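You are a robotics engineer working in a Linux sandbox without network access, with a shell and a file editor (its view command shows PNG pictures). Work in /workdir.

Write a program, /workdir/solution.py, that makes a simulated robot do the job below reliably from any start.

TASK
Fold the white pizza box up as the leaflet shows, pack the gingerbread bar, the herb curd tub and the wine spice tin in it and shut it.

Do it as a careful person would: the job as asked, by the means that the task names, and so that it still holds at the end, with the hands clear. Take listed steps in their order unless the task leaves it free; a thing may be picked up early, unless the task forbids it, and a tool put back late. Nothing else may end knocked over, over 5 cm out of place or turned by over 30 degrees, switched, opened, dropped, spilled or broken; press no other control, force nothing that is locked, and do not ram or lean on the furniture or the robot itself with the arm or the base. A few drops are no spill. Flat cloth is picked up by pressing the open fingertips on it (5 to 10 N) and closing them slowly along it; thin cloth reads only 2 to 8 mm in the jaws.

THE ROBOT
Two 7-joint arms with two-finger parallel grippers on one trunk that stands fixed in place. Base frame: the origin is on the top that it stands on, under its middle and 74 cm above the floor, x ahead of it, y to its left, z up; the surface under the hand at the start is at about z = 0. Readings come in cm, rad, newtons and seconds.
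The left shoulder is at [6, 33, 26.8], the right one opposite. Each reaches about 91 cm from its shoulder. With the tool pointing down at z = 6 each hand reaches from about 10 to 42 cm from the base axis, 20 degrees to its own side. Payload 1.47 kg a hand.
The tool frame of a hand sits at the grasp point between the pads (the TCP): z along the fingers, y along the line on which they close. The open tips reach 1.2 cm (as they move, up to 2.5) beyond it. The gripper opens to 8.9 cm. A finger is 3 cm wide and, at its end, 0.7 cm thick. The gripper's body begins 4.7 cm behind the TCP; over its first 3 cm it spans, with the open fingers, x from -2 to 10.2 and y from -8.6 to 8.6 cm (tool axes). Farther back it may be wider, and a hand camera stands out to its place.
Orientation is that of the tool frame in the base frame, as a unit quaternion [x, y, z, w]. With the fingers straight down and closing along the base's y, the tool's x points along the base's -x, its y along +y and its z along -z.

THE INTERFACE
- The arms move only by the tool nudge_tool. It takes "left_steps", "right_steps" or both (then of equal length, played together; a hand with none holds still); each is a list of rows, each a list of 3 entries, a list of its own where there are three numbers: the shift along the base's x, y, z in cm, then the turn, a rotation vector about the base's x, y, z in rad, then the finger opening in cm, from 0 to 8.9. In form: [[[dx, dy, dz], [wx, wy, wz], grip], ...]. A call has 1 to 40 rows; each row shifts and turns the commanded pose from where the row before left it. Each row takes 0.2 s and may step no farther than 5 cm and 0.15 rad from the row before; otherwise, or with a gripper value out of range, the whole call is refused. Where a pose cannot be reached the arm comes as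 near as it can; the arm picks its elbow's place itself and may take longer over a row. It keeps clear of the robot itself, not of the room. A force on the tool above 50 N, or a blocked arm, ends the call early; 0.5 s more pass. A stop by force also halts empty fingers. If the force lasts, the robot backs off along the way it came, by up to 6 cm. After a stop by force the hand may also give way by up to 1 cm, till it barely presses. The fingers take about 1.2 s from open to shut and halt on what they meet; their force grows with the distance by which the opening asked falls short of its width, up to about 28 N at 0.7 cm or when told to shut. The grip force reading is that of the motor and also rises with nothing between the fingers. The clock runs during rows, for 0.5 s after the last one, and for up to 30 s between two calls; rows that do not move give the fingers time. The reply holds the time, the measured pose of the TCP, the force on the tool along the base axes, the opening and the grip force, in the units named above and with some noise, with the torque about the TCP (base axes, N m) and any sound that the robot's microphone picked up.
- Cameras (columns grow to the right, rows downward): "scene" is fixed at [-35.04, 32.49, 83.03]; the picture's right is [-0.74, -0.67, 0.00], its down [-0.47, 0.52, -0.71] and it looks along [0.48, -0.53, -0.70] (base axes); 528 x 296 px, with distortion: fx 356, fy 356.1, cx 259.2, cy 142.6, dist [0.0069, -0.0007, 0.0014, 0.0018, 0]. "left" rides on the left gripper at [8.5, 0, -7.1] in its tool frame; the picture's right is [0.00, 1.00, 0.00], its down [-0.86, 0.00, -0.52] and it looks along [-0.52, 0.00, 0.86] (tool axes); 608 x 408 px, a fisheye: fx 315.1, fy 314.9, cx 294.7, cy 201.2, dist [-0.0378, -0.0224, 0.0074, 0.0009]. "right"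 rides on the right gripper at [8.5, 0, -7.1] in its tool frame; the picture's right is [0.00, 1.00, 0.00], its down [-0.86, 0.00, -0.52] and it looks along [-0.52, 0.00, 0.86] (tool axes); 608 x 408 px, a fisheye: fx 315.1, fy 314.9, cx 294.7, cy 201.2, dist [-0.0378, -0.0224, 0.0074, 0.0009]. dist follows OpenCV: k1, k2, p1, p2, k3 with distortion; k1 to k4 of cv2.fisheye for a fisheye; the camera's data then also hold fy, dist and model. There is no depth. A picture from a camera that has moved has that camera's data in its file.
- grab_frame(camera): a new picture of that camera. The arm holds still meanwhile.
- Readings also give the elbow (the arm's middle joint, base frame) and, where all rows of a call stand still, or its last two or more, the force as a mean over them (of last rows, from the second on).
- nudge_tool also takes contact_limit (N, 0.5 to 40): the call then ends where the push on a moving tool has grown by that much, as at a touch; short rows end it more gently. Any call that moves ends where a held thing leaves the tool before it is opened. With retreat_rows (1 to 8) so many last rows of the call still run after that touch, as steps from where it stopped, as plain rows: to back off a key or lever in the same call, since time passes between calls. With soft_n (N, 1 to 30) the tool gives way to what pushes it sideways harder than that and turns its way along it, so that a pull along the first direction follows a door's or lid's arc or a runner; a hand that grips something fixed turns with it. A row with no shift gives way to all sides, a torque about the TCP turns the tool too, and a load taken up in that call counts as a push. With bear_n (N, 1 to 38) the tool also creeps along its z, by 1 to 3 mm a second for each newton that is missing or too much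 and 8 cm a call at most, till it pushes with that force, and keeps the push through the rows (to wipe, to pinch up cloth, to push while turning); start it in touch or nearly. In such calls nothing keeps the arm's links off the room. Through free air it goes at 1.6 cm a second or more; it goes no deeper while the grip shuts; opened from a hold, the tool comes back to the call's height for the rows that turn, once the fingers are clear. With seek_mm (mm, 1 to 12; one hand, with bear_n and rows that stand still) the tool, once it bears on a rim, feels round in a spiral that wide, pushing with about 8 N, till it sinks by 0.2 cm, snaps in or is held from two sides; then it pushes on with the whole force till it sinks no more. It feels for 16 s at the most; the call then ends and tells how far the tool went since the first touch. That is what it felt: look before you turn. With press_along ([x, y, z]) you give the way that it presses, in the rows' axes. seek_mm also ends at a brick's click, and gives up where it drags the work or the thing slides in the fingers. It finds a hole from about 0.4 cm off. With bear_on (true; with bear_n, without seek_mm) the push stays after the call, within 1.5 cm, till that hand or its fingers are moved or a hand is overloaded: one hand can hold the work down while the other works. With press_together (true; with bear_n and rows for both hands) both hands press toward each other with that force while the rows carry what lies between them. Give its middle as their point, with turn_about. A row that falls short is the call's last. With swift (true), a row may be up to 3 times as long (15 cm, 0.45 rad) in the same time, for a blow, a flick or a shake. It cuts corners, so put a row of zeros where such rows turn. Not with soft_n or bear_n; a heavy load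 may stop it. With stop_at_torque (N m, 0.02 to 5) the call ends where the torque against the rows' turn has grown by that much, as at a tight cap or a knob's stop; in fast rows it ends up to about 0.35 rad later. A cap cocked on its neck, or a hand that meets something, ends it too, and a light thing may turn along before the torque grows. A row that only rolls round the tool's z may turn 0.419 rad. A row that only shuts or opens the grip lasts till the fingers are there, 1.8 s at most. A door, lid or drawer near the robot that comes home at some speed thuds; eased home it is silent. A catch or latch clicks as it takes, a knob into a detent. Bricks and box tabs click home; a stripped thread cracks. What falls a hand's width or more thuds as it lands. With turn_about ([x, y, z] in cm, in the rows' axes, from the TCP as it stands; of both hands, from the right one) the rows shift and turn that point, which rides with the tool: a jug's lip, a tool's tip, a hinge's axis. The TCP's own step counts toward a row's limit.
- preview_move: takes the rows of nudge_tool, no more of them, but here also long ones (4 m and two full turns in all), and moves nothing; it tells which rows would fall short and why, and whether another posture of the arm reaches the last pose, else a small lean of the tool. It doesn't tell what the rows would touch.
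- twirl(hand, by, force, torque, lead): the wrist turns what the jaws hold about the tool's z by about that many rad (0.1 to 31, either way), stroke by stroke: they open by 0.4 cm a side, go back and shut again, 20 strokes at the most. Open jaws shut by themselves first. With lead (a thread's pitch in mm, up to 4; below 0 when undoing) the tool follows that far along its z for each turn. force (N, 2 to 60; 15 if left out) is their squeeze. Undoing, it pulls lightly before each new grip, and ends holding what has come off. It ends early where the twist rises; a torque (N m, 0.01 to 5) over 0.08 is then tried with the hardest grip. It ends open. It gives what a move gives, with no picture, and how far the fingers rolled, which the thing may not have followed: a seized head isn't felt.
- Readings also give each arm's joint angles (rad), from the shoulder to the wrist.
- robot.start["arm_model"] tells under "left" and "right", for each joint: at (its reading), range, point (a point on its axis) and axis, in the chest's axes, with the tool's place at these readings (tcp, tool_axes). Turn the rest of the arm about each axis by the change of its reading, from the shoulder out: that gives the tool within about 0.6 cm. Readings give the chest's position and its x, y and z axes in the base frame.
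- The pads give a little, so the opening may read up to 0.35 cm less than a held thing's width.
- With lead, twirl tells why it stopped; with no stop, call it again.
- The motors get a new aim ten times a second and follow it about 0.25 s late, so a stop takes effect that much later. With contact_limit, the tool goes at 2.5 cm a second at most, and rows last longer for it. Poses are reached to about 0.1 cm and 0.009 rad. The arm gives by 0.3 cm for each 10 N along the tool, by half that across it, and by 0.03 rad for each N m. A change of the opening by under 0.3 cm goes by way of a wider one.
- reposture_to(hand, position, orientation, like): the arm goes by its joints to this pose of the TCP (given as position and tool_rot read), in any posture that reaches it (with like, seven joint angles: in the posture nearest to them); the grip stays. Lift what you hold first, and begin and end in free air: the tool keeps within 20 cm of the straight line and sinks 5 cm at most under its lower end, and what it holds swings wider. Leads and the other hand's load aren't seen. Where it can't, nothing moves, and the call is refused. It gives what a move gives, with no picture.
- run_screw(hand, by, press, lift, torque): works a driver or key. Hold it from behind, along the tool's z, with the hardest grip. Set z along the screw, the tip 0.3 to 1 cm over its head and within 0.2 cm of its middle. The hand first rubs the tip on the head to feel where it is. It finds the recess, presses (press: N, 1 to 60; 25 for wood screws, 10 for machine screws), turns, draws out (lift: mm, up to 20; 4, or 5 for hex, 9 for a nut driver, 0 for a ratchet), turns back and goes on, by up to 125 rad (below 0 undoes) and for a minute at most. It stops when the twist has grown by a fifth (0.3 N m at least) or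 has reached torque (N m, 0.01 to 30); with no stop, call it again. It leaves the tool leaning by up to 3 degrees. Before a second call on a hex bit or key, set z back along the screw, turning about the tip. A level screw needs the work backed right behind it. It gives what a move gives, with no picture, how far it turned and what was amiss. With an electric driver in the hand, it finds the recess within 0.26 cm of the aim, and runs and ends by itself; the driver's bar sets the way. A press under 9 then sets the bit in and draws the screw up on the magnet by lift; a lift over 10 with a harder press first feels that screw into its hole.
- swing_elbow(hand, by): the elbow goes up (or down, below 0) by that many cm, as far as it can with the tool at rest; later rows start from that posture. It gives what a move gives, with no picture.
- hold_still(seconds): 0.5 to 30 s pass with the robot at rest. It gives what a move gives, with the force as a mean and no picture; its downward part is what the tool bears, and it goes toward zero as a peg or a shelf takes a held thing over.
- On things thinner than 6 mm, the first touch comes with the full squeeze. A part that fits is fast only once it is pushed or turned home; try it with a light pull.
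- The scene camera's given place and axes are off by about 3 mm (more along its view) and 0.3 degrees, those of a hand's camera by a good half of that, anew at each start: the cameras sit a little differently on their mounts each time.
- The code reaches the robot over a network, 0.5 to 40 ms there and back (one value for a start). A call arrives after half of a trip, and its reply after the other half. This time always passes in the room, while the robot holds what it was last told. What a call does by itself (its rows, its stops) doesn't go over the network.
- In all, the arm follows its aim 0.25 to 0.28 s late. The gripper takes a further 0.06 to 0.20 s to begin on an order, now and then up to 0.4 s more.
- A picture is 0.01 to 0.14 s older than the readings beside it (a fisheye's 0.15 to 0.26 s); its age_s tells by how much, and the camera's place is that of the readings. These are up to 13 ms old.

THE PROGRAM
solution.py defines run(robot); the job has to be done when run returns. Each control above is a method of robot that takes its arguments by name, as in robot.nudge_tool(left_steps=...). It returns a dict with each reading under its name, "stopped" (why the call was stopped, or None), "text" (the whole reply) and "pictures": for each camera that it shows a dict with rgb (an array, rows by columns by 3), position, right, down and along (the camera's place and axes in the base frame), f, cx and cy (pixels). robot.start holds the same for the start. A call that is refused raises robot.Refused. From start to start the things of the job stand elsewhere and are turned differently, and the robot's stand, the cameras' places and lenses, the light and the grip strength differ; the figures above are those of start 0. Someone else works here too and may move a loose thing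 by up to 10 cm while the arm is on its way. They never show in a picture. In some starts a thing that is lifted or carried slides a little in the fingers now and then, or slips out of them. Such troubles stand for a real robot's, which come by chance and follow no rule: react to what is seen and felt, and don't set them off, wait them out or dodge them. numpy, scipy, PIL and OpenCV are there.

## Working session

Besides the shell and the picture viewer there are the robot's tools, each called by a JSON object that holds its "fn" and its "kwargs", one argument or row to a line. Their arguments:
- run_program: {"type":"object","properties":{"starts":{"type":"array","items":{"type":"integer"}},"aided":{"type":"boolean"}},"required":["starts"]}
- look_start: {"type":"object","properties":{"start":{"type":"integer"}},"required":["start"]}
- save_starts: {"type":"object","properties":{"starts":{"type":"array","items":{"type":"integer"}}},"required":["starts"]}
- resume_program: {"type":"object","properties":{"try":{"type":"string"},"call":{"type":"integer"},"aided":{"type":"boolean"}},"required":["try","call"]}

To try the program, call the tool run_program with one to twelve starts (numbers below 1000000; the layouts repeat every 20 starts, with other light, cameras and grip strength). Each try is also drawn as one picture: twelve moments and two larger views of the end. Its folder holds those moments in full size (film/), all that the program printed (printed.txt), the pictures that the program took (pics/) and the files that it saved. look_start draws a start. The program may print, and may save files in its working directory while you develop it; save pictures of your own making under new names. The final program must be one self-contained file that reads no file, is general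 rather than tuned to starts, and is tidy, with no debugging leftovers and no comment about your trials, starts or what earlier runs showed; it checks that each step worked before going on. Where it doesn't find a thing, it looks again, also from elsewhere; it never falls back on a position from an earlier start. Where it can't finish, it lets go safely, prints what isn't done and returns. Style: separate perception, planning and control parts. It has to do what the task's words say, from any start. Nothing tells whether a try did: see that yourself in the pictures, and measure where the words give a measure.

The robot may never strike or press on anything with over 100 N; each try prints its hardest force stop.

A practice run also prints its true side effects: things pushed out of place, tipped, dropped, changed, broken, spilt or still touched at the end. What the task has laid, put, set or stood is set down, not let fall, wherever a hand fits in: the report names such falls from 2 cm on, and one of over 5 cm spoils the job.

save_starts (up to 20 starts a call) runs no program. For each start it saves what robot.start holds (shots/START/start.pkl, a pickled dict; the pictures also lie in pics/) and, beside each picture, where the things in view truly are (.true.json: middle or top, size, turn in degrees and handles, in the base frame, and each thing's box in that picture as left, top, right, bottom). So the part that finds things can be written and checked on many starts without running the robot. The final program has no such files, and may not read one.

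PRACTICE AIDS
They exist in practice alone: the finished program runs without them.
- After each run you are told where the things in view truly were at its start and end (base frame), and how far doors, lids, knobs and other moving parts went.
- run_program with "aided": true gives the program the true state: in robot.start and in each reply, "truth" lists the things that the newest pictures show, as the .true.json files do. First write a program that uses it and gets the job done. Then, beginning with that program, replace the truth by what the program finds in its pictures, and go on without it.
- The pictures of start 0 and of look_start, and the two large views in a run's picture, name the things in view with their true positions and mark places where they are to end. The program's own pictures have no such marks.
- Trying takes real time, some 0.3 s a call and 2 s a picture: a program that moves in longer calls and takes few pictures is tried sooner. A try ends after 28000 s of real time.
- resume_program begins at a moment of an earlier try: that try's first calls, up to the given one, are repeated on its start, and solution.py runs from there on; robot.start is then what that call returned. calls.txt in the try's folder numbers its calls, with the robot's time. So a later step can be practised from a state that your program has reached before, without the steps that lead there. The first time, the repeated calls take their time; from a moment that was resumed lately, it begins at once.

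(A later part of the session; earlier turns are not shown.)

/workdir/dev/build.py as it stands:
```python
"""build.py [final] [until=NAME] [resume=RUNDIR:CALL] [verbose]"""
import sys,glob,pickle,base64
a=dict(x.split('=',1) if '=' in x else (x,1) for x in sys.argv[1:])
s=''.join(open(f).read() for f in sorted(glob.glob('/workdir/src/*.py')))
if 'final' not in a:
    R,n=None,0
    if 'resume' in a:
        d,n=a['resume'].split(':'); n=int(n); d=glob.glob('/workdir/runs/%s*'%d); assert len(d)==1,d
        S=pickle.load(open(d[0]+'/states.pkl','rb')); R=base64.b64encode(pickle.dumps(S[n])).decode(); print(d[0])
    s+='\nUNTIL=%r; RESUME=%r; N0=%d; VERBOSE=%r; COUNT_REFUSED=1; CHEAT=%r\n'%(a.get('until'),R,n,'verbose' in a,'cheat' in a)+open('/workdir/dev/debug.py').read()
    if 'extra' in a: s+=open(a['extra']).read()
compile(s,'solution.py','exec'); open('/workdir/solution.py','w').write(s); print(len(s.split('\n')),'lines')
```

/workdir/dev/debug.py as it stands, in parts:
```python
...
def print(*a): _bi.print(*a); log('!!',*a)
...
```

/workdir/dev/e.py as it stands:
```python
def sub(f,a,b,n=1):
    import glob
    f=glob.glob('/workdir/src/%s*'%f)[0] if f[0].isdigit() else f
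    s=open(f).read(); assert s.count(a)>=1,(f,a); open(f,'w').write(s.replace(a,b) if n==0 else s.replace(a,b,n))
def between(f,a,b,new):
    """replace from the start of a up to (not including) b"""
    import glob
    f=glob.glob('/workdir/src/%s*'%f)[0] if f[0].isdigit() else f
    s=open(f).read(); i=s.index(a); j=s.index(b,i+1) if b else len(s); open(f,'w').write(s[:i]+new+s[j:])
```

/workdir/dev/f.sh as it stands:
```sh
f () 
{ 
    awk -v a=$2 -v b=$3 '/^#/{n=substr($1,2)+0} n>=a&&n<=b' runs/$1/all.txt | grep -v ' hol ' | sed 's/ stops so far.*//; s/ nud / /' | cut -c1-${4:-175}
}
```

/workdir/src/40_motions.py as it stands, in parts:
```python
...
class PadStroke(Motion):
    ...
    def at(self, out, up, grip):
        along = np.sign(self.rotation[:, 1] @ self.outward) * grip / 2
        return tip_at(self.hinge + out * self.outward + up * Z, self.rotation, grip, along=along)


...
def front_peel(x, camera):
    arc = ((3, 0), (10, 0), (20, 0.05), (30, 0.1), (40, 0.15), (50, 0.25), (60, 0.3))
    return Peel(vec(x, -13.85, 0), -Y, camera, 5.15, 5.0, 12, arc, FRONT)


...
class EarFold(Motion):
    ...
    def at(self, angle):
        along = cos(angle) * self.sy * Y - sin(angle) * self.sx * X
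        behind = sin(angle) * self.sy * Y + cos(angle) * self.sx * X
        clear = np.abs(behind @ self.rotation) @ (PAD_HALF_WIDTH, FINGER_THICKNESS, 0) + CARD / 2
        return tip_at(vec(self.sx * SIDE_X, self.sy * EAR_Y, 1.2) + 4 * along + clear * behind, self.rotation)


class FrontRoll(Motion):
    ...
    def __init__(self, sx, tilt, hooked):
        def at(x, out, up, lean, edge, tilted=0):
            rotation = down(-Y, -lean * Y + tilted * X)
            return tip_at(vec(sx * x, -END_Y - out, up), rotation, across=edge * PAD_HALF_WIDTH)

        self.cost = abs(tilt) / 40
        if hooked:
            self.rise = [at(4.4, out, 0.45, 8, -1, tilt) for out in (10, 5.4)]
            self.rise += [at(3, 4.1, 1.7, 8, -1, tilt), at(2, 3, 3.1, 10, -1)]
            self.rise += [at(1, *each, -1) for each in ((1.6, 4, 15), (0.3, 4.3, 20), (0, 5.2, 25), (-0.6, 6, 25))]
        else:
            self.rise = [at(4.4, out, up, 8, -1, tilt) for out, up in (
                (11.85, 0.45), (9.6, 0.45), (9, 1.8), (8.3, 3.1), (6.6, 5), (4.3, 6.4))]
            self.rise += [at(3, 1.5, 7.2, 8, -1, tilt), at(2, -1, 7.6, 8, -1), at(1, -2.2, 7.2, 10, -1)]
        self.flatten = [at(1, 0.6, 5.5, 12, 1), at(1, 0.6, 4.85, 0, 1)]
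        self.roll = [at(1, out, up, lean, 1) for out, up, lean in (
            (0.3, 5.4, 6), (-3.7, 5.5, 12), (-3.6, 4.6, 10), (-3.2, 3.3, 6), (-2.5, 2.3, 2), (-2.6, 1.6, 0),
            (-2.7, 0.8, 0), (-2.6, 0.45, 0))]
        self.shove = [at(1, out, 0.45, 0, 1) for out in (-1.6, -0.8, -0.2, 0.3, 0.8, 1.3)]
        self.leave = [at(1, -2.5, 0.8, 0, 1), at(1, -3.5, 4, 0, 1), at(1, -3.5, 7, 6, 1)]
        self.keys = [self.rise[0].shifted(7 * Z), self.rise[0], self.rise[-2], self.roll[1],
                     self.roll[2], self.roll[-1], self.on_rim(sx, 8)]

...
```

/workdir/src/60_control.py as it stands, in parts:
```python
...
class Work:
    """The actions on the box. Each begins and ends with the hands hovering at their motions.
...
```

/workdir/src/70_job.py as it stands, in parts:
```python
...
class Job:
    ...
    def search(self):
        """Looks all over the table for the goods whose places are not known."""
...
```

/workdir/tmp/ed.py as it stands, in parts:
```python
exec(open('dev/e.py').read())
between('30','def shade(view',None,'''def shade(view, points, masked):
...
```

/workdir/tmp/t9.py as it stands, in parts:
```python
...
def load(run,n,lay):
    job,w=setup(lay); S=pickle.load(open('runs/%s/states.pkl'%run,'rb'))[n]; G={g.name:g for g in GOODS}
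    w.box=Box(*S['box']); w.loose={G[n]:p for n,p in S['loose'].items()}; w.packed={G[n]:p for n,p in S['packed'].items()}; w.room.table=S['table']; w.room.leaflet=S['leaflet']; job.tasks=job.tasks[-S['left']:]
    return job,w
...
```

```bash
cd /workdir; python3 - <<'E'
import glob,re
for d in sorted(glob.glob('runs/0[5-7]*/all.txt')):
    L=open(d).read().split('\n')
    for i,l in enumerate(L):
        if '== roll the front' in l:
            seg=[x for x in L[i:i+26] if x.startswith('#') and ' hol ' not in x]
            k=[j for j,x in enumerate(seg) if re.search(r'FW=[3-9]\d',x)]
            if k and k[0]>0:
                a=seg[k[0]-1]; b=seg[k[0]]
                g=lambda x:' '.join(re.findall(r'(?:FW|WT|IW)=-?\d+',x))
                p=re.search(r'[LR]\(\S+ -2\d\.\d+ \S+\)',a); dd=re.search(r'd\([^)]*\)',a)
                print(d[5:17],g(a),p and p[0],dd and dd[0],'->',g(b),'|',g(seg[k[0]+1]) if k[0]+1<len(seg) else '')
            break
E
grep -n "^END_Y\|^PAD_HALF\|inner wall\|wall top\|front wall" src/20_world_model.py src/10_robot_model.py | head -20; grep -n "^def down" -A8 src/*.py; grep -n "^def tip_at" -A10 src/*.py; grep -n "def front_peel" -A8 src/40_motions.py; grep -n "class Peel" -A36 src/40_motions.py
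```

```text
057_start3/a WT=4 IW=15 L(-4.37 -22.00 0.24) d(-0.4 0.2 -0) -> FW=88 WT=43 IW=37 | FW=88 WT=78 IW=78
058_start1/a WT=5 IW=12 L(-4.39 -22.04 0.25) d(-0.2 0.2 0) -> FW=91 WT=40 IW=38 | FW=89 WT=97 IW=60
059_start1/a WT=5 IW=12 L(-4.40 -22.01 0.27) d(-0.1 0.2 0) -> FW=91 WT=40 IW=37 | FW=89 WT=97 IW=61
060_start5/a WT=6 IW=9 L(4.44 -22.00 0.21) d(-0.2 0.1 -0) -> FW=91 WT=50 IW=26 | FW=90 WT=98 IW=57
061_start0/a WT=13 IW=5 L(-4.33 -21.97 0.23) d(-0.0 -0.0 -0) -> FW=91 WT=58 IW=16 | FW=90 WT=97 IW=60
061_start5/a WT=8 IW=7 L(4.34 -22.05 0.25) d(-0.2 0.2 0) -> FW=91 WT=52 IW=22 | FW=90 WT=97 IW=59
062_start13/ WT=10 IW=6 L(-4.30 -21.97 0.21) d(-0.1 0.1 0) -> FW=91 WT=55 IW=20 | FW=89 WT=97 IW=61
062_start8/a WT=6 IW=12 L(-4.36 -21.95 0.48) d(-0.1 0.1 0) -> FW=91 WT=42 IW=33 | FW=89 WT=97 IW=62
063_start16/ WT=13 IW=6 L(-4.33 -21.97 0.26) d(-0.1 -0.1 0) -> FW=91 WT=59 IW=18 | 
063_start2/a WT=4 IW=15 L(-4.32 -21.98 0.27) d(-0.3 0.1 -0) -> FW=91 WT=32 IW=45 | FW=89 WT=97 IW=60
069_start4/a WT=8 IW=9 L(-4.43 -21.99 0.18) d(0.1 -0.1 0) -> FW=91 WT=52 IW=24 | FW=89 WT=97 IW=58
070_start15/ WT=5 IW=12 L(-4.36 -21.96 0.21) d(0.1 0.1 0) -> FW=91 WT=43 IW=34 | FW=89 WT=97 IW=60
070_start7/a WT=7 IW=10 L(4.34 -21.87 0.24) d(-0.1 0.0 -0) -> FW=91 WT=48 IW=27 | FW=90 WT=97 IW=56
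070_start9/a WT=14 IW=2 L(-4.40 -21.97 0.29) d(-0.0 -0.4 0) -> FW=91 WT=61 IW=14 | FW=88 WT=97 IW=55
071_start11/ WT=6 IW=14 L(-4.35 -21.98 0.29) d(0.1 -0.1 0) -> FW=91 WT=37 IW=40 | FW=89 WT=97 IW=58
071_start12/ WT=14 IW=5 L(-4.34 -22.01 0.21) d(-0.0 -0.3 -0) -> FW=91 WT=58 IW=17 | FW=89 WT=97 IW=54
071_start14/ WT=5 IW=14 L(4.37 -21.97 0.26) d(-0.2 0.1 -0) -> FW=91 WT=34 IW=44 | FW=89 WT=97 IW=59
071_start17/ WT=7 IW=11 L(-4.39 -21.94 0.28) d(-0.2 -0.1 -0) -> FW=91 WT=47 IW=29 | FW=90 WT=98 IW=59
071_start18/ WT=6 IW=15 L(-4.44 -21.99 0.25) d(-0.1 -0.2 0) -> FW=91 WT=39 IW=39 | FW=88 WT=97 IW=56
071_start6/a WT=5 IW=13 L(-4.42 -22.05 0.27) d(-0.1 0.2 -0) -> FW=91 WT=43 IW=34 | FW=89 WT=97 IW=60
072_start20/ WT=6 IW=10 L(-4.30 -21.99 0.26) d(0.2 0.0 0) -> FW=91 WT=47 IW=30 | FW=89 WT=97 IW=61
072_start21/ WT=7 IW=13 L(-4.37 -21.98 0.21) d(-0.0 0.1 0) -> FW=91 WT=44 IW=34 | FW=89 WT=97 IW=61
072_start22/ WT=5 IW=13 L(-4.39 -22.01 0.21) d(0.2 0.1 0) -> FW=91 WT=38 IW=39 | FW=89 WT=97 IW=60
072_start23/ WT=9 IW=7 L(4.39 -21.90 0.26) d(-0.1 0.1 0) -> FW=91 WT=53 IW=23 | FW=89 WT=97 IW=61
072_start25/ WT=8 IW=8 L(4.46 -21.99 0.18) d(-0.1 0.1 0) -> FW=91 WT=51 IW=24 | FW=89 WT=97 IW=60
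072_start28/ WT=10 IW=6 L(4.38 -22.01 0.31) d(-0.1 -0.0 0) -> FW=91 WT=53 IW=21 | FW=90 WT=97 IW=59
072_start29/ WT=6 IW=12 L(-4.46 -21.99 0.19) d(-0.2 -0.0 -0) -> FW=91 WT=44 IW=33 | FW=89 WT=97 IW=60
072_start31/ WT=11 IW=7 L(4.38 -21.95 0.26) d(0.2 -0.1 0) -> FW=91 WT=54 IW=21 | FW=89 WT=97 IW=58
072_start33/ WT=10 IW=8 L(-4.42 -22.00 0.19) d(-0.1 -0.0 -0) -> FW=91 WT=54 IW=22 | FW=89 WT=97 IW=60
072_start35/ WT=12 IW=6 L(-4.36 -21.98 0.27) d(0.1 -0.3 0) -> FW=91 WT=57 IW=19 | FW=88 WT=97 IW=53
072_start36/ WT=11 IW=7 L(-4.39 -22.02 0.26) d(0.2 -0.3 0) -> FW=91 WT=55 IW=22 | FW=90 WT=97 IW=58
072_start39/ WT=5 IW=14 L(-4.44 -21.91 0.19) d(0.0 0.1 0) -> FW=91 WT=41 IW=36 | FW=90 WT=97 IW=60
074_start104 WT=5 IW=12 L(-4.30 -22.00 0.22) d(0.1 0.0 0) -> FW=91 WT=22 IW=25 | FW=89 WT=64 IW=28
074_start107 WT=9 IW=11 L(4.50 -21.87 0.26) d(-0.3 -0.1 0) -> FW=90 WT=30 IW=22 | FW=87 WT=72 IW=22
074_start113 WT=6 IW=11 L(-4.40 -22.09 0.28) d(-0.3 0.1 0) -> FW=91 WT=22 IW=26 | FW=90 WT=65 IW=25
074_start115 WT=7 IW=10 L(-4.45 -21.88 0.28) d(-0.1 -0.2 -0) -> FW=86 WT=34 IW=24 | FW=83 WT=76 IW=22
074_start117 WT=6 IW=10 L(-4.46 -22.01 0.29) d(0.0 0.4 -0) -> FW=90 WT=25 IW=19 | FW=88 WT=72 IW=20
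074_start28/ WT=6 IW=10 L(4.41 -22.01 0.28) d(-0.1 -0.1 0) -> FW=91 WT=23 IW=26 | FW=88 WT=66 IW=26
074_start37/ WT=6 IW=13 L(-4.43 -22.03 0.24) d(-0.1 -0.1 0) -> FW=90 WT=23 IW=27 | FW=88 WT=68 IW=26
079_start203 WT=3 IW=13 L(4.35 -22.04 0.24) d(-0.1 0.5 -0) -> FW=68 WT=18 IW=67 | FW=64 WT=18 IW=99
079_start215 WT=6 IW=11 L(-4.42 -21.98 0.26) d(0.1 0.1 0) -> FW=91 WT=26 IW=24 | FW=86 WT=71 IW=24
079_start217 WT=7 IW=8 L(-4.38 -22.00 0.26) d(0.2 0.2 0) -> FW=78 WT=46 IW=22 | FW=73 WT=86 IW=21
079_start237 WT=10 IW=7 L(-4.41 -21.95 0.20) d(-0.0 -0.1 -0) -> FW=90 WT=30 IW=17 | FW=88 WT=76 IW=15
079_start243 WT=4 IW=17 L(4.51 -22.02 0.30) d(-0.2 0.0 0) -> FW=91 WT=17 IW=37 | FW=91 WT=39 IW=51
src/20_world_model.py:12:END_Y = 8.65
src/20_world_model.py:15:FRONT = ("front wall", "wall top", "inner wall")
src/20_world_model.py:48:        "front wall": Panel("base", -END_Y * Y, -Y, [strip(-END_Y, 8.3, -13.5, 8.3)]),
src/20_world_model.py:49:        "wall top": Panel("front wall", -13.5 * Y, -Y, [strip(-13.5, 8.3, -14.2, 7.8)]),
src/20_world_model.py:50:        "inner wall": Panel("wall top", -14.2 * Y, -Y,
src/20_world_model.py:121:        The front wall in its slots holds the sides, and a steep flap under a shut lid is inside.
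src/10_robot_model.py:26:PAD_HALF_WIDTH = 1.5
src/00_geometry.py:133:def down(camera, lean=0 * Z):
src/00_geometry.py-134-    """The tool pointing down, its body leaning along the vector lean by as many degrees."""
src/00_geometry.py-135-    return spin(unit(np.cross(Z, lean)), length(lean)) @ pointing(-Z, camera)
src/10_robot_model.py:36:def tip_at(point, rotation, grip=0.0, across=0.0, along=0.0):
src/10_robot_model.py-37-    """The way that puts a point of the fingertips, given in tool x and y, on a point."""
src/10_robot_model.py-38-    return Way(pose(rotation, point - rotation @ (across, along, finger_length(grip))), grip)
src/10_robot_model.py-39-
src/10_robot_model.py-40-
src/10_robot_model.py-41-def viewing(eye, target, top):
src/10_robot_model.py-42-    """The way that puts the hand camera at eye, with a target a little above its picture's middle."""
src/10_robot_model.py-43-    along = unit(target - eye)
src/10_robot_model.py-44-    top = unit(top - along * (top @ along))
src/10_robot_model.py-45-    rotation = pointing(cos(18) * along + sin(18) * top, top)
src/10_robot_model.py-46-    return Way(pose(rotation, eye - rotation @ CAMERA_MOUNT), 0.0)
92:def front_peel(x, camera):
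93-    arc = ((3, 0), (10, 0), (20, 0.05), (30, 0.1), (40, 0.15), (50, 0.25), (60, 0.3))
94-    return Peel(vec(x, -13.85, 0), -Y, camera, 5.15, 5.0, 12, arc, FRONT)
95-
96-
97-class SideFold(PadStroke):
98-    """Straddles the edge of a lifted side and takes it far past upright, to spring back to upright."""
99-
100-    def __init__(self, sx, y, camera, now):
66:class Peel(PadStroke):
67-    """Pushes on the edge of a flat panel and lifts it by friction, which breaks its crease.
68-
69-    The arc lists the angles that the edge goes through, with the slack that it is given there.
70-    """
71-
72-    def __init__(self, hinge, outward, camera, reach, grip, push, arc, touches):
73-        super().__init__(hinge, outward, camera)
74-        self.reach, self.grip, self.push, self.arc, self.touches = reach, grip, push, arc, touches
75-        self.start = reach + 0.9
76-        self.keys = [self.at(self.start, 8, grip), self.at(self.start, 0, grip),
77-                     self.lift(reach - 1, 0)[-1], self.at(self.start, 8, grip)]
78-
79-    def lift(self, out, up):
80-        return [self.at((out + slack) * cos(angle), up + (out + slack) * sin(angle), self.grip)
81-                for angle, slack in self.arc]
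82-
83-    def leave(self):
84-        return [self.at(self.reach - 0.9, 3.8, self.grip), self.at(self.start, 3.6, self.grip)]
85-
86-
87-def side_peel(sx, y, camera):
88-    arc = ((4, 0), (14, -0.1), (28, -0.1), (42, -0.05), (52, 0))
89-    return Peel(vec(sx * SIDE_X, y, 0), sx * X, camera, WALL, 4.5, 14, arc, [side_of(sx)])
90-
91-
92-def front_peel(x, camera):
93-    arc = ((3, 0), (10, 0), (20, 0.05), (30, 0.1), (40, 0.15), (50, 0.25), (60, 0.3))
94-    return Peel(vec(x, -13.85, 0), -Y, camera, 5.15, 5.0, 12, arc, FRONT)
95-
96-
97-class SideFold(PadStroke):
98-    """Straddles the edge of a lifted side and takes it far past upright, to spring back to upright."""
99-
100-    def __init__(self, sx, y, camera, now):
101-        super().__init__(vec(sx * SIDE_X, y, 0), sx * X, camera)
102-        self.touches = [side_of(sx), ear_of(sx, -1), ear_of(sx, 1)]
```

```bash
cd /workdir; python3 - <<'E'
import glob,re
R=[]
for d in sorted(glob.glob('runs/0[5-7]*/all.txt')):
    L=open(d).read().split('\n')
    for i,l in enumerate(L):
        if '== lift the front' in l:
            seg=[x for x in L[i:i+40] if x.startswith('#') and ' hol ' not in x]
            k=[j for j,x in enumerate(seg) if re.search(r'(WT|IW)=[2-9]\d',x)]
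            if k and k[0]>0:
                a,b,c=seg[k[0]-1:k[0]+2]
                g=lambda x:' '.join(re.findall(r'(?:FW|WT|IW)=-?\d+',x))
                p=lambda x:re.search(r'L\([^)]*\) w\S+ F\([^)]*\)',x)[0].replace(' w5.',' ')+' '+re.search(r'd\([^)]*\)',x)[0]
                try: R.append((int(re.search(r'WT=(\d+)',b)[1]),d[5:17],p(a),g(a),'->',p(b),g(b),'|',g(c)))
                except Exception as e: pass
            break
for r in sorted(R): print(*r[1:])
E
sed -n 40,66p src/40_motions.py
```

```text
057_start3/a L(-4.28 -15.90 0.44) 29 F(-4 -12 0) d(-0.4 0.5 0)  -> L(-4.31 -13.91 4.42) 23 F(2 -9 7) d(-0.4 0.5 0) WT=17 IW=37 | WT=3 IW=13
063_start2/a L(-4.41 -16.44 0.40) 18 F(0 -12 -1) d(-0.3 -0.1 -0)  -> L(-4.40 -14.12 4.68) 08 F(2 -6 6) d(-0.3 -0.1 -0) WT=18 IW=40 | WT=4 IW=15
079_start203 L(4.44 -16.01 0.33) 26 F(-3 -14 2) d(0.0 0.3 -0)  -> L(4.46 -13.96 4.51) 21 F(1 -8 6) d(0.0 0.3 -0) WT=18 IW=37 | WT=3 IW=13
079_start243 L(4.38 -16.46 0.33) 24 F(-2 -12 2) d(-0.3 -0.1 -0)  -> L(4.41 -13.89 4.84) 13 F(2 -7 7) d(-0.3 -0.1 -0) WT=18 IW=44 | WT=4 IW=17
071_start14/ L(-4.48 -16.37 0.33) 21 F(-2 -11 1) d(-0.2 0.0 -0)  -> L(-4.49 -14.03 4.68) 15 F(2 -8 7) d(-0.2 0.0 -0) WT=20 IW=39 | WT=5 IW=14
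058_start1/a L(4.34 -16.26 0.37) 21 F(-2 -13 0) d(0.1 0.1 -0)  -> L(4.39 -13.93 4.70) 18 F(0 -8 6) d(0.1 0.1 -0) WT=21 IW=36 | WT=5 IW=12
071_start18/ L(-4.33 -16.49 0.33) 21 F(-4 -14 -0) d(0.0 -0.1 0)  -> L(-4.34 -14.04 4.83) 09 F(1 -5 4) d(0.0 -0.1 0) WT=21 IW=39 | WT=6 IW=15
071_start6/a L(-4.42 -16.24 0.33) 29 F(-3 -13 1) d(0.0 0.1 -0)  -> L(-4.38 -13.97 4.64) 20 F(-0 -9 7) d(0.0 0.1 -0) WT=21 IW=36 | WT=5 IW=13
072_start39/ L(-4.52 -16.46 0.33) 23 F(-1 -10 1) d(-0.1 -0.1 0)  -> L(-4.54 -14.17 4.67) 19 F(3 -7 5) d(-0.1 -0.1 0) WT=21 IW=37 | WT=5 IW=14
070_start15/ L(-4.41 -16.41 0.31) 14 F(-1 -11 -0) d(0.1 0.1 0)  -> L(-4.41 -14.18 4.61) 11 F(2 -9 6) d(0.1 0.1 0) WT=22 IW=35 | WT=5 IW=12
071_start11/ L(-4.41 -16.57 0.39) 29 F(1 -14 1) d(-0.0 -0.2 0)  -> L(-4.41 -14.05 4.83) 17 F(2 -6 5) d(-0.0 -0.2 0) WT=22 IW=39 | WT=6 IW=14
072_start22/ L(-4.49 -16.33 0.38) 27 F(-1 -13 1) d(-0.0 0.0 0)  -> L(-4.50 -14.01 4.72) 23 F(2 -8 8) d(-0.0 0.0 0) WT=22 IW=37 | WT=5 IW=13
074_start104 L(-4.46 -16.24 0.44) 24 F(1 -12 -0) d(0.1 0.1 0)  -> L(-4.47 -14.05 4.62) 20 F(2 -9 7) d(0.1 0.1 0) WT=22 IW=34 | WT=5 IW=12
074_start37/ L(-4.41 -16.42 0.35) 39 F(-1 -13 2) d(-0.4 -0.1 0)  -> L(-4.44 -14.06 4.78) 30 F(4 -6 6) d(-0.4 -0.1 0) WT=22 IW=36 | WT=6 IW=13
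058_start3/a L(4.41 -16.10 0.35) 26 F(-2 -13 1) d(0.2 0.2 0)  -> L(4.40 -13.95 4.58) 20 F(1 -7 5) d(0.2 0.2 0) WT=23 IW=32 | WT=6 IW=11
062_start8/a L(-4.52 -16.44 0.38) 23 F(-0 -13 -0) d(0.1 -0.1 0)  -> L(-4.52 -14.11 4.71) 16 F(1 -7 6) d(0.1 -0.1 0) WT=23 IW=35 | WT=6 IW=12
072_start29/ L(-4.42 -16.33 0.48) 24 F(1 -12 -0) d(-0.4 -0.0 -0)  -> L(-4.39 -14.04 4.69) 14 F(4 -8 7) d(-0.4 -0.0 -0) WT=23 IW=35 | WT=6 IW=12
074_start117 L(-4.37 -16.17 0.45) 25 F(1 -12 0) d(-0.0 0.2 -0)  -> L(-4.38 -14.16 4.44) 25 F(3 -8 6) d(-0.0 0.2 -0) WT=23 IW=30 | WT=6 IW=10
079_start223 L(4.46 -16.48 0.34) 22 F(-4 -12 2) d(0.0 -0.1 0)  -> L(4.49 -14.10 4.73) 17 F(1 -7 5) d(0.0 -0.1 0) WT=23 IW=35 | WT=6 IW=13
060_start5/a L(-4.43 -16.08 0.69) 31 F(0 -11 1) d(-0.1 0.2 -0) WT=2 IW=2 -> L(-4.43 -14.10 4.50) 26 F(3 -9 6) d(-0.1 0.2 -0) WT=24 IW=29 | WT=6 IW=8
072_start21/ L(-4.43 -16.76 0.50) 32 F(-0 -14 -0) d(0.0 -0.5 0)  -> L(-4.42 -14.28 4.88) 19 F(1 -6 5) d(0.0 -0.5 0) WT=24 IW=36 | WT=7 IW=13
074_start113 L(-4.33 -16.42 0.36) 27 F(-4 -14 2) d(-0.1 -0.0 0)  -> L(-4.38 -13.99 4.81) 16 F(3 -7 5) d(-0.1 -0.0 0) WT=24 IW=34 | WT=6 IW=11
074_start28/ L(4.45 -16.43 0.35) 19 F(3 -11 1) d(-0.1 -0.1 0)  -> L(4.39 -14.17 4.71) 16 F(3 -8 7) d(-0.1 -0.1 0) WT=24 IW=32 | WT=6 IW=10
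079_start215 L(-4.48 -16.37 0.41) 26 F(-1 -12 0) d(0.0 0.0 0)  -> L(-4.50 -14.18 4.62) 20 F(2 -7 6) d(0.0 0.0 0) WT=24 IW=32 | WT=6 IW=11
070_start7/a L(-4.51 -16.37 0.53) 23 F(-1 -11 -0) d(-0.1 0.0 -0)  -> L(-4.47 -14.20 4.63) 16 F(2 -8 5) d(-0.1 0.0 -0) WT=25 IW=31 | WT=7 IW=10
071_start17/ L(-4.44 -16.28 0.46) 28 F(-2 -13 1) d(0.0 0.0 -0)  -> L(-4.40 -13.94 4.78) 15 F(1 -6 5) d(0.0 0.0 -0) WT=25 IW=33 | WT=7 IW=11
072_start20/ L(-4.43 -16.38 0.52) 22 F(1 -13 0) d(0.2 0.0 0)  -> L(-4.45 -14.10 4.68) 16 F(0 -7 6) d(0.2 0.0 0) WT=25 IW=32 | WT=6 IW=10
074_start115 L(-4.40 -16.37 0.58) 22 F(-1 -13 1) d(0.1 -0.0 -0) WT=1 IW=1 -> L(-4.40 -14.11 4.67) 15 F(2 -8 6) d(0.1 -0.0 -0) WT=25 IW=32 | WT=7 IW=10
079_start217 L(-4.41 -16.28 0.32) 17 F(-2 -11 1) d(0.2 0.2 0)  -> L(-4.41 -14.22 4.53) 11 F(-1 -9 6) d(0.2 0.2 0) WT=26 IW=28 | WT=7 IW=8
061_start5/a L(-4.31 -16.14 0.51) 33 F(-0 -11 -1) d(-0.1 0.2 0)  -> L(-4.35 -14.14 4.48) 29 F(3 -9 7) d(-0.1 0.2 0) WT=27 IW=26 | WT=8 IW=7
074_start107 L(-4.38 -16.53 0.57) 21 F(-0 -11 1) d(-0.2 -0.2 0) WT=1 -> L(-4.42 -14.17 4.79) 16 F(3 -8 6) d(-0.2 -0.2 0) WT=27 IW=31 | WT=9 IW=11
069_start4/a L(-4.45 -16.40 0.32) 20 F(1 -11 0) d(0.1 0.0 0)  -> L(-4.46 -14.08 4.72) 17 F(1 -8 7) d(0.1 0.0 0) WT=28 IW=29 | WT=8 IW=9
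072_start25/ L(-4.42 -16.36 0.54) 21 F(-0 -12 0) d(0.1 -0.0 0)  -> L(-4.41 -14.14 4.63) 16 F(-0 -8 6) d(0.1 -0.0 0) WT=28 IW=28 | WT=8 IW=8
072_start23/ L(4.39 -16.42 0.32) 26 F(-1 -11 2) d(-0.1 -0.0 0)  -> L(4.40 -14.17 4.74) 21 F(1 -7 4) d(-0.1 -0.0 0) WT=30 IW=27 | WT=9 IW=7
072_start28/ L(-4.36 -16.45 0.50) 22 F(-0 -13 0) d(-0.1 -0.1 0)  -> L(-4.37 -14.27 4.69) 20 F(2 -8 6) d(-0.1 -0.1 0) WT=31 IW=25 | WT=10 IW=6
072_start33/ L(-4.45 -16.54 0.31) 24 F(-0 -11 1) d(-0.1 -0.2 -0)  -> L(-4.41 -14.24 4.73) 17 F(-0 -6 4) d(-0.1 -0.2 -0) WT=31 IW=26 | WT=10 IW=8
074_start118 L(-4.25 -16.51 0.31) 20 F(-2 -13 1) d(-0.4 -0.1 0)  -> L(-4.22 -14.17 4.80) 10 F(2 -6 4) d(-0.4 -0.1 0) WT=31 IW=26 | WT=9 IW=7
062_start13/ L(-4.48 -16.30 0.37) 19 F(-1 -11 0) d(-0.1 0.1 0)  -> L(-4.45 -13.95 4.81) 15 F(1 -7 4) d(-0.1 0.1 0) WT=33 IW=24 | WT=10 IW=6
072_start31/ L(4.38 -16.50 0.62) 14 F(-0 -12 0) d(0.2 -0.1 0) WT=1 IW=1 -> L(4.42 -14.15 4.80) 07 F(1 -7 4) d(0.2 -0.1 0) WT=33 IW=24 | WT=11 IW=7
072_start36/ L(-4.60 -16.54 0.44) 30 F(-0 -12 1) d(0.1 -0.2 0)  -> L(-4.59 -14.07 4.96) 22 F(1 -7 5) d(0.1 -0.2 0) WT=33 IW=26 | WT=11 IW=7
079_start237 L(-4.52 -16.48 0.42) 20 F(1 -12 -0) d(-0.1 -0.0 -0)  -> L(-4.50 -14.13 4.78) 12 F(-1 -7 4) d(-0.1 -0.0 -0) WT=33 IW=25 | WT=10 IW=7
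072_start35/ L(-4.42 -16.57 0.58) 27 F(2 -13 -0) d(0.1 -0.2 0) WT=1 IW=1 -> L(-4.42 -14.22 4.83) 14 F(3 -8 6) d(0.1 -0.2 0) WT=35 IW=23 | WT=12 IW=6
061_start0/a L(-4.45 -16.64 0.33) 20 F(1 -11 -1) d(-0.2 -0.3 -0)  -> L(-4.45 -14.20 5.09) 11 F(2 -5 3) d(-0.2 -0.3 -0) FW=2 WT=36 IW=20 | WT=13 IW=5
063_start16/ L(-4.55 -16.44 0.40) 28 F(0 -12 0) d(-0.1 -0.1 -1)  -> L(-4.51 -14.07 4.87) 14 F(2 -6 6) d(-0.1 -0.1 -1) WT=36 IW=21 | WT=13 IW=6
070_start10/ L(-4.43 -16.58 0.70) 20 F(1 -12 0) d(0.4 -0.2 0) WT=2 IW=1 -> L(-4.40 -14.41 4.66) 16 F(2 -6 5) d(0.4 -0.2 0) WT=36 IW=19 | WT=12 IW=4
071_start12/ L(-4.44 -16.62 0.38) 15 F(-1 -11 1) d(0.1 -0.2 -0)  -> L(-4.42 -14.23 4.93) 04 F(1 -5 3) d(0.1 -0.2 -0) WT=37 IW=20 | WT=14 IW=5
070_start9/a L(-4.41 -16.76 0.36) 25 F(-0 -12 0) d(-0.2 -0.4 -0)  -> L(-4.40 -14.32 5.07) 15 F(-1 -6 3) d(-0.2 -0.4 -0) FW=2 WT=39 IW=17 | WT=14 IW=2
    return tip_at(point, rotation, along=FINGER_THICKNESS * np.sign(rotation[:, 1] @ toward))


class Press(Motion):
    """Closed fingers that hold a flat panel down."""

    def __init__(self, x, y, camera, lean=0 * Z, cost=0.0):
        rotation = down(camera, lean)
        lowest = PAD_HALF_WIDTH * abs(rotation[2, 0]) + FINGER_THICKNESS * abs(rotation[2, 1])
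        self.contact = tip_at(vec(x, y, CARD + lowest), rotation)
        self.keys = [self.contact.backed(8), self.contact]
        self.cost = cost + length(lean) / 40


class PadStroke(Motion):
    """The pad of the outer finger at a panel's free edge, in the plane across a hinge."""

    def __init__(self, hinge, outward, camera):
        self.hinge, self.outward = hinge, outward
        self.rotation = down(camera, 6 * outward)

    def at(self, out, up, grip):
        along = np.sign(self.rotation[:, 1] @ self.outward) * grip / 2
        return tip_at(self.hinge + out * self.outward + up * Z, self.rotation, grip, along=along)


class Peel(PadStroke):
```

```bash
cd /workdir; python3 - <<'E'
exec(open('dev/e.py').read())
sub('40',"""def front_peel(x, camera):
    arc = ((3, 0), (10, 0), (20, 0.05), (30, 0.1), (40, 0.15), (50, 0.25), (60, 0.3))""",'''def front_peel(x, camera):
    """With a slack arc, it is the inner of the two close creases that breaks."""
    arc = ((3, 0), (10, 0.05), (20, 0.2), (30, 0.33), (40, 0.42), (50, 0.5), (60, 0.55))''')
between('40',"        if hooked:\n            self.rise = [at(4.4, out, 0.45","        self.shove = ","""        if hooked:
            self.rise = [at(4.4, out, 0.45, 8, -1, tilt) for out in (10.5, 5.4)]
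            self.rise += [at(3, 4.1, 1.7, 8, -1, tilt), at(2, 3, 3.1, 10, -1)]
            self.rise += [at(1, *each, -1) for each in ((1.8, 4, 15), (0.9, 4.4, 20), (0.7, 5.7, 25), (-0.2, 6.5, 25))]
            self.flatten = [at(1, *each, 0.3) for each in ((1.5, 5.5, 25), (0.9, 5.45, 12), (0.5, 5.2, 0), (0.4, 4.5, 0))]
            over = (1.3, 5.3, 4), (-1.5, 5.2, 8), (-1.9, 4.2, 8), (-2.2, 3.2, 6)
        else:
            self.rise = [at(4.4, out, up, 8, -1, tilt) for out, up in (
                (11.85, 0.45), (9.6, 0.45), (9, 1.8), (8.3, 3.1), (6.6, 5), (4.3, 6.4))]
            self.rise += [at(3, 1.5, 7.2, 8, -1, tilt), at(2, -1, 7.6, 8, -1), at(1, -2.2, 7.2, 10, -1)]
            self.flatten = [at(1, 0.6, 5.5, 12, 1), at(1, 0.6, 4.85, 0, 1)]
            over = (0.3, 5.4, 6), (-3.7, 5.5, 12), (-3.6, 4.6, 10), (-3.2, 3.3, 6)
        self.roll = [at(1, *each, 1) for each in (
            *over, (-2.5, 2.3, 2), (-2.6, 1.6, 0), (-2.7, 0.8, 0), (-2.6, 0.45, 0))]
""")
E
sed -n 143,170p src/40_motions.py
cat > tmp/x_roll.py <<'E'
_mv=Work.move
def _split(self,paths,step=3.0,settle=0,**o):
    if len(paths)==1 and len(list(paths.values())[0])>3 and step in (0.6,0.3):
        (h,p),=paths.items()
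        for w in p: _mv(self,{h:[w]},step,0,**o)
    else: _mv(self,paths,step,settle,**o)
Work.move=_split
E
python3 -c "
import pickle;print(sorted(pickle.load(open('runs/079_start203/states.pkl','rb'))))"; python3 dev/build.py verbose resume=079_start203:290 "until=lift the lid" extra=tmp/x_roll.py
```

```text
    touches = [*FRONT, ear_of(-1, -1), ear_of(1, -1)]

    def __init__(self, sx, tilt, hooked):
        def at(x, out, up, lean, edge, tilted=0):
            rotation = down(-Y, -lean * Y + tilted * X)
            return tip_at(vec(sx * x, -END_Y - out, up), rotation, across=edge * PAD_HALF_WIDTH)

        self.cost = abs(tilt) / 40
        if hooked:
            self.rise = [at(4.4, out, 0.45, 8, -1, tilt) for out in (10.5, 5.4)]
            self.rise += [at(3, 4.1, 1.7, 8, -1, tilt), at(2, 3, 3.1, 10, -1)]
            self.rise += [at(1, *each, -1) for each in ((1.8, 4, 15), (0.9, 4.4, 20), (0.7, 5.7, 25), (-0.2, 6.5, 25))]
            self.flatten = [at(1, *each, 0.3) for each in ((1.5, 5.5, 25), (0.9, 5.45, 12), (0.5, 5.2, 0), (0.4, 4.5, 0))]
            over = (1.3, 5.3, 4), (-1.5, 5.2, 8), (-1.9, 4.2, 8), (-2.2, 3.2, 6)
        else:
            self.rise = [at(4.4, out, up, 8, -1, tilt) for out, up in (
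                (11.85, 0.45), (9.6, 0.45), (9, 1.8), (8.3, 3.1), (6.6, 5), (4.3, 6.4))]
            self.rise += [at(3, 1.5, 7.2, 8, -1, tilt), at(2, -1, 7.6, 8, -1), at(1, -2.2, 7.2, 10, -1)]
            self.flatten = [at(1, 0.6, 5.5, 12, 1), at(1, 0.6, 4.85, 0, 1)]
            over = (0.3, 5.4, 6), (-3.7, 5.5, 12), (-3.6, 4.6, 10), (-3.2, 3.3, 6)
        self.roll = [at(1, *each, 1) for each in (
            *over, (-2.5, 2.3, 2), (-2.6, 1.6, 0), (-2.7, 0.8, 0), (-2.6, 0.45, 0))]
        self.shove = [at(1, out, 0.45, 0, 1) for out in (-1.6, -0.8, -0.2, 0.3, 0.8, 1.3)]
        self.leave = [at(1, -2.5, 0.8, 0, 1), at(1, -3.5, 4, 0, 1), at(1, -3.5, 7, 6, 1)]
        self.keys = [self.rise[0].shifted(7 * Z), self.rise[0], self.rise[-2], self.roll[1],
                     self.roll[2], self.roll[-1], self.on_rim(sx, 8)]

    @staticmethod
[13, 40, 66, 111, 140, 159, 196, 216, 236, 262, 290, 321, 343, 373, 403, 434]
/workdir/runs/079_start203
2915 lines
```

```bash
cd /workdir; python3 - <<'E'
exec(open('dev/e.py').read())
sub('40',"[at(4.4, out, 0.45, 8, -1, tilt) for out in (10.5, 5.4)]","[at(4.4, out, up, 8, -1, tilt) for out, up in ((10, 1), (5.4, 0.55))]")
sub('40',"""            self.rise += [at(1, *each, -1) for each in ((1.8, 4, 15), (0.9, 4.4, 20), (0.7, 5.7, 25), (-0.2, 6.5, 25))]
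            self.flatten = [at(1, *each, 0.3) for each in ((1.5, 5.5, 25), (0.9, 5.45, 12), (0.5, 5.2, 0), (0.4, 4.5, 0))]
""","""            self.rise += [at(1, *each, -1) for each in (
                (1.8, 4, 15), (0.9, 4.4, 20), (0.7, 5.7, 25), (-0.2, 6.5, 25))]
            self.flatten = [at(1, *each, 0.3) for each in (
                (1.5, 5.5, 25), (0.9, 5.45, 12), (0.5, 5.2, 0), (0.4, 4.5, 0))]
""")
E
python3 dev/build.py verbose resume=079_start203:290 "until=lift the lid" extra=tmp/x_roll.py
```

```text
/workdir/runs/079_start203
2917 lines
```

{"fn": "resume_program", "kwargs": {
  "try": "079_start203",
  "call": 290,
  "aided": true
}}

```text
start 203: the program ran to its end; ended at 1264 s after 441 calls; force stops 8, the hardest at 63 N; side effects: none; picture: runs/080_start203/film.png
truly, at the start (base frame, cm): white pizza box middle [15.5, 2.5, 0.2], turned 175.0 degrees; gingerbread bar middle [37.1, -32.1, 1.0], turned 88.0 degrees; white pizza box inside top [15.4, 2.3, 0.3], turned 175.0 degrees; herb curd tub middle [19.5, 32.9, 1.3], turned 161.0 degrees; wine spice tin middle [31.3, 21.9, 1.1], turned -53.0 degrees; leaflet middle [49.0, 5.0, 13.3], turned -87.0 degrees; white pizza box left back ear middle [25.0, -9.3, 0.2], turned to 0.0 degrees (shut 90.0, open 0.0); white pizza box left side middle [26.0, 1.6, 0.2], turned to 0.0 degrees (shut 90.0, open 0.0); white pizza box left lid wing middle [23.2, -20.1, 0.2], turned to 0.0 degrees (shut 90.0, open 0.0); white pizza box left front ear middle [26.9, 12.8, 0.2], turned to -0.0 degrees (shut 90.0, open 0.0); white pizza box back wall middle [14.5, -8.5, 0.2], turned to -0.0 degrees (shut 90.0, open 0.0); white pizza box inner wall middle [16.8, 19.0, 0.2], turned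 to 0.0 degrees (shut 90.0, open 0.0); white pizza box lid middle [13.7, -19.0, 0.2], turned to 0.0 degrees (shut 90.0, open 0.0); white pizza box wall top middle [16.6, 16.3, 0.2], turned to -0.0 degrees (shut 90.0, open 0.0); white pizza box front wall middle [16.4, 13.6, 0.2], turned to -0.0 degrees (shut 90.0, open 0.0)
truly, at the end (base frame, cm): white pizza box middle [26.1, -16.6, 0.2], turned 165.0 degrees; gingerbread bar middle [37.1, -32.1, 1.0], turned 88.0 degrees; white pizza box inside top [26.1, -16.8, 0.3], turned 165.0 degrees; herb curd tub middle [48.1, 39.5, 1.3], turned -110.0 degrees; wine spice tin middle [37.9, 42.0, 1.1], turned -23.0 degrees; white pizza box inner wall middle [28.6, -7.3, 5.7], turned to 75.5 degrees (shut 90.0, open 0.0); white pizza box right front ear middle [23.3, -7.2, 2.5], turned to 88.6 degrees (shut 90.0, open 0.0); white pizza box right side middle [18.3, -14.6, 2.6], turned to 91.8 degrees (shut 90.0, open 0.0); white pizza box left back ear middle [29.1, -26.4, 2.5], turned to 82.4 degrees (shut 90.0, open 0.0); white pizza box left lid wing middle [29.8, -40.3, 0.2], turned to 0.0 degrees (shut 90.0, open 0.0); white pizza box front wall middle [28.7, -6.8, 2.1], turned to 51.9 degrees (shut 90.0, open 0.0); white pizza box lid middle [20.6, -37.5, 0.2], turned to -0.3 degrees (shut 90.0, open 0.0); white pizza box left front ear middle [33.2, -9.8, 2.5], turned to 88.6 degrees (shut 90.0, open 0.0); white pizza box right back ear middle [18.7, -23.6, 2.5], turned to 82.6 degrees (shut 90.0, open 0.0); white pizza box back wall middle [23.3, -27.3, 0.2], turned to 0.2 degrees (shut 90.0, open 0.0); white pizza box lid flap middle [18.0, -47.3, 0.2], turned to 0.0 degrees (shut 90.0, open 0.0)
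truly, parts that move: white pizza box left back ear turns from 90 (shut) to 0 (open) degrees: 0 at the start, -78.9 to 162 on the way, 82.4 at the end; white pizza box left side turns from 90 (shut) to 0 (open) degrees: 0 at the start, 0 to 161.2 on the way, 91.8 at the end; white pizza box left lid wing turns from 90 (shut) to 0 (open) degrees: 0 at the start, 0 to 0 on the way, 0 at the end; white pizza box left front ear turns from 90 (shut) to 0 (open) degrees: -0 at the start, -78.8 to 160 on the way, 88.6 at the end; white pizza box back wall turns from 90 (shut) to 0 (open) degrees: -0 at the start, -0.2 to 0.9 on the way, 0.2 at the end; white pizza box inner wall turns from 90 (shut) to 0 (open) degrees: 0 at the start, 0 to 133.4 on the way, 75.5 at the end; white pizza box lid turns from 90 (shut) to 0 (open) degrees: 0 at the start, -0.4 to 0.2 on the way, -0.3 at the end; white pizza box wall top turns from 90 (shut) to 0 (open) degrees: -0 at the start, -0 to 54.9 on the way, 25.7 at the end
Could not roll the front wall into its slots, as stopped in row 2 (left hand): the force on the tool passed its limit at 54 N (the readings are from after the stop); the commanded pose is now the measured one.
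Could not roll the front wall into its slots, as stopped in row 2 (left hand): the force on the tool passed its limit at 54 N (the readings are from after the stop); the commanded pose is now the measured one.
Could not roll the front wall into its slots, as stopped in row 2 (left hand): the force on the tool passed its limit at 59 N (the readings are from after the stop); the commanded pose is now the measured one.
Could not roll the front wall into its slots, as stopped in row 2 (left hand): the force on the tool passed its limit at 62 N (the readings are from after the stop); the commanded pose is now the measured one.
Could not roll the front wall into its slots, as stopped in row 2 (left hand): the force on the tool passed its limit at 63 N (the readings are from after the stop); the commanded pose is now the measured one.
Could not roll the front wall into its slots, as stopped in row 2 (left hand): the force on the tool passed its limit at 50 N (the readings are from after the stop); the commanded pose is now the measured one.
Could not roll the front wall into its slots, as stopped in row 2 (left hand): the force on the tool passed its limit at 61 N (the readings are from after the stop); the commanded pose is now the measured one.
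Could not roll the front wall into its slots, as stopped in row 2 (left hand): the force on the tool passed its limit at 54 N (the readings are from after the stop); the commanded pose is now the measured one.
Stopped, as rolling the front wall does not succeed. Not done: rolling the front wall, folding the back wall, folding the flap, folding the left wing, folding the right wing, packing the gingerbread bar, packing the herb curd tub, packing the wine spice tin, tucking the lid in, pressing the lid shut.
```

```bash
cd /workdir; . dev/f.sh; f 080_start203 290 345 170 | sed 's/ R(.*) d(/ d(/; s/ LBE=8.//; s/ RBE=8.//'
```

```text
#291 582 rep L(4.41 -20.11 7.77) w0.00 F(0 0 -1) q[ 0.5 -0.4 -0.   2.8  0.2  0.8  1.7] d(0.0 0.2 0)  
#292 585 rep R(-2.06 7.53 8.36) w0.04 F(0 0 0) q[ 0.6 -0.3  0.   2.7  0.3  0.9  0.7] d(0.0 0.2 0)  
#297 590 d(0.0 0.2 0) FW=46 WT=26 IW=75 LS=90 LFE=87 RS=90 RFE=87 
#298 593 d(-0.1 0.2 0) FW=46 WT=26 IW=75 LS=90 LFE=87 RS=90 RFE=87 
#299 595 d(-0.1 0.3 0) FW=46 WT=26 IW=75 LS=90 LFE=87 RS=90 RFE=87 
#300 597 d(-0.1 0.3 0) FW=46 WT=26 IW=75 LS=90 LFE=87 RS=90 RFE=87 
#301 600 L(4.46 -20.11 0.85) w0.00 F(-0 1 -0) d(-0.1 0.3 0) FW=46 WT=26 IW=75 LS=90 LFE=87 RS=90 RFE=87 
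#302 601 L(4.46 -20.12 0.86) w0.00 F(1 0 -0) d(-0.1 0.3 0) FW=46 WT=26 IW=75 LS=90 LFE=87 RS=90 RFE=87 
#303 603 L(4.51 -15.54 0.34) w0.00 F(-1 -0 0) d(-0.1 0.3 0) FW=46 WT=26 IW=75 LS=90 LFE=87 RS=90 RFE=87 
#304 604 L(3.03 -14.28 1.45) w0.00 F(1 1 -0) d(-0.1 0.3 0) FW=46 WT=26 IW=75 LS=90 LFE=87 RS=90 RFE=87 
#305 606 L(2.01 -13.23 2.87) w0.00 F(0 -0 0) d(-0.1 0.3 0) FW=47 WT=26 IW=75 LS=90 LFE=87 RS=90 RFE=87 
#306 607 L(1.05 -11.89 3.57) w0.00 F(1 -0 -1) d(-0.1 0.4 0) FW=64 WT=26 IW=75 LS=90 LFE=88 RS=90 RFE=88 
#307 608 L(1.05 -11.02 3.88) w0.00 F(-0 -1 -1) d(-0.1 0.4 0) FW=75 WT=26 IW=75 LS=90 LFE=89 RS=90 RFE=89 
#308 609 L(0.98 -10.68 5.07) w0.00 F(1 -1 0) d(-0.1 0.4 0) FW=72 WT=26 IW=75 LS=90 LFE=89 RS=90 RFE=89 
#309 610 L(1.00 -9.84 5.85) w0.00 F(-0 -0 -1) d(-0.1 0.4 0) FW=52 WT=26 IW=75 LS=90 LFE=88 RS=90 RFE=88 
#310 611 L(1.00 -9.82 5.64) w0.00 F(0 -0 -1) d(-0.1 0.4 0) FW=52 WT=26 IW=76 LS=90 LFE=88 RS=90 RFE=88 
#311 612 L(0.97 -9.17 5.61) w0.00 F(-1 -0 0) d(-0.1 0.4 0) FW=55 WT=27 IW=82 LS=90 LFE=88 RS=90 RFE=88 
#312 613 L(0.95 -8.72 5.16) w0.00 F(0 -0 1) d(-0.2 0.4 0) FW=57 WT=30 IW=91 LS=90 LFE=88 RS=90 RFE=88 
#313 614 L(0.94 -8.69 5.01) w0.00 F(3 -5 12) d(-0.2 0.4 0) FW=57 WT=30 IW=92 LS=90 LFE=89 RS=90 RFE=89 
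#314 615 L(1.08 -8.40 5.41) w0.00 F(-1 0 1) d(-0.2 0.4 0) FW=56 WT=29 IW=87 LS=90 LFE=88 RS=90 RFE=88 
#315 617 L(1.02 -5.68 5.45) w0.00 F(0 -0 1) d(-0.2 0.4 0) FW=61 WT=30 IW=88 LS=90 LFE=88 RS=90 RFE=88 
#316 618 L(0.95 -5.45 5.11) w0.00 F(3 -6 16) d(-0.2 0.4 0) FW=62 WT=30 IW=91 LS=90 LFE=95 RS=90 RFE=96 
#317 619 L(0.89 -4.99 4.89) w0.00 F(12 -10 36) d(-0.2 0.4 0) FW=68 WT=27 IW=95 LS=92 LFE=102 RS=92 RFE=103 
#318 620 L(0.79 -4.94 4.94) w0.00 F(1 -2 6) d(-0.2 0.4 0) FW=64 WT=28 IW=94 LS=92 LFE=90 RS=92 RFE=92
>>> STOP stopped in row 2 (left hand): the force on the tool passed its limit at 54 N (the readings are from after the 
>>> !! Could not roll the front wall into its slots, as stopped in row 2 (left hand): the force on the tool passed its limit at 54 N (the readings are from after the stop
#319 622 L(0.87 -5.14 11.70) w0.00 F(-0 1 0) d(-0.2 0.4 0) FW=52 WT=26 IW=76 LS=92 LFE=88 RS=92 RFE=89
#320 624 d(-0.2 0.4 0) FW=52 WT=26 IW=76 LS=92 LFE=88 RS=92 RFE=89
#321 626 rep L(10.68 -3.76 34.60) w0.00 F(0 0 -1) q[ 1.3 -1.   0.   2.6 -0.2  1.   1.5] d(-0.2 0.4 0) 
#322 629 rep R(-8.01 25.65 34.69) w0.04 F(-0 -1 0) q[-0.4 -0.5  0.   2.1  0.3  2.   2.8] d(-0.2 0.4 0) 
>>>   saw [ 26.5  -4.3 165. ] FW=45(52) WT=52(26) IW=40(76)
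>>> NOT felt right
>>> == roll the front wall into its slots t630
>>>   cast L:FrontRoll R:Press c5.1 
#327 638 rep L(4.38 -20.18 7.74) w0.00 F(-0 -0 -0) q[ 0.6 -0.5  0.   2.9  0.2  0.7  1.7] d(-0.1 0.3 0) 
#328 645 rep R(-2.13 7.55 8.39) w0.04 F(0 -0 -0) q[ 0.7 -0.3 -0.   2.7  0.3  0.9 -2.4] d(-0.1 0.3 0) 
#333 650 d(-0.1 0.3 0) FW=52 WT=26 IW=76 LS=92 LFE=88 RS=92 RFE=89
#334 653 d(-0.1 0.3 0) FW=52 WT=26 IW=76 LS=92 LFE=88 RS=92 RFE=89
#335 655 d(-0.1 0.3 0) FW=52 WT=26 IW=76 LS=92 LFE=88 RS=92 RFE=89
#336 656 d(-0.1 0.3 0) FW=52 WT=26 IW=76 LS=92 LFE=88 RS=92 RFE=89
#337 659 L(4.33 -20.23 0.73) w0.00 F(1 0 0) d(-0.2 0.4 0) FW=52 WT=26 IW=76 LS=92 LFE=88 RS=92 RFE=89
#338 660 L(4.34 -20.23 0.75) w0.00 F(-0 0 0) d(-0.2 0.4 0) FW=52 WT=26 IW=76 LS=92 LFE=88 RS=92 RFE=89
#339 662 L(4.43 -15.52 0.32) w0.00 F(-1 -0 -0) d(-0.2 0.4 0) FW=52 WT=26 IW=76 LS=92 LFE=88 RS=92 RFE=89
#340 664 L(2.96 -14.22 1.49) w0.00 F(-0 -2 0) d(-0.2 0.4 0) FW=52 WT=26 IW=76 LS=92 LFE=88 RS=92 RFE=89
#341 665 L(1.98 -13.16 2.81) w0.00 F(1 -1 0) d(-0.2 0.4 0) FW=52 WT=26 IW=76 LS=92 LFE=88 RS=92 RFE=89
#342 666 L(0.99 -11.94 3.59) w0.00 F(0 -2 0) d(-0.2 0.4 0) FW=63 WT=26 IW=75 LS=92 LFE=89 RS=92 RFE=89
#343 667 L(1.01 -11.02 3.82) w0.00 F(-2 -1 -0) d(-0.2 0.4 0) FW=74 WT=26 IW=75 LS=92 LFE=89 RS=92 RFE=89
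#344 668 L(1.00 -10.69 5.12) w0.00 F(-0 0 0) d(-0.2 0.4 0) FW=66 WT=26 IW=75 LS=92 LFE=89 RS=92 RFE=89
#345 669 L(1.04 -9.64 5.90) w0.00 F(-0 0 -0) d(-0.2 0.4 0) FW=52 WT=26 IW=75 LS=92 LFE=88 RS=92 RFE=89
```

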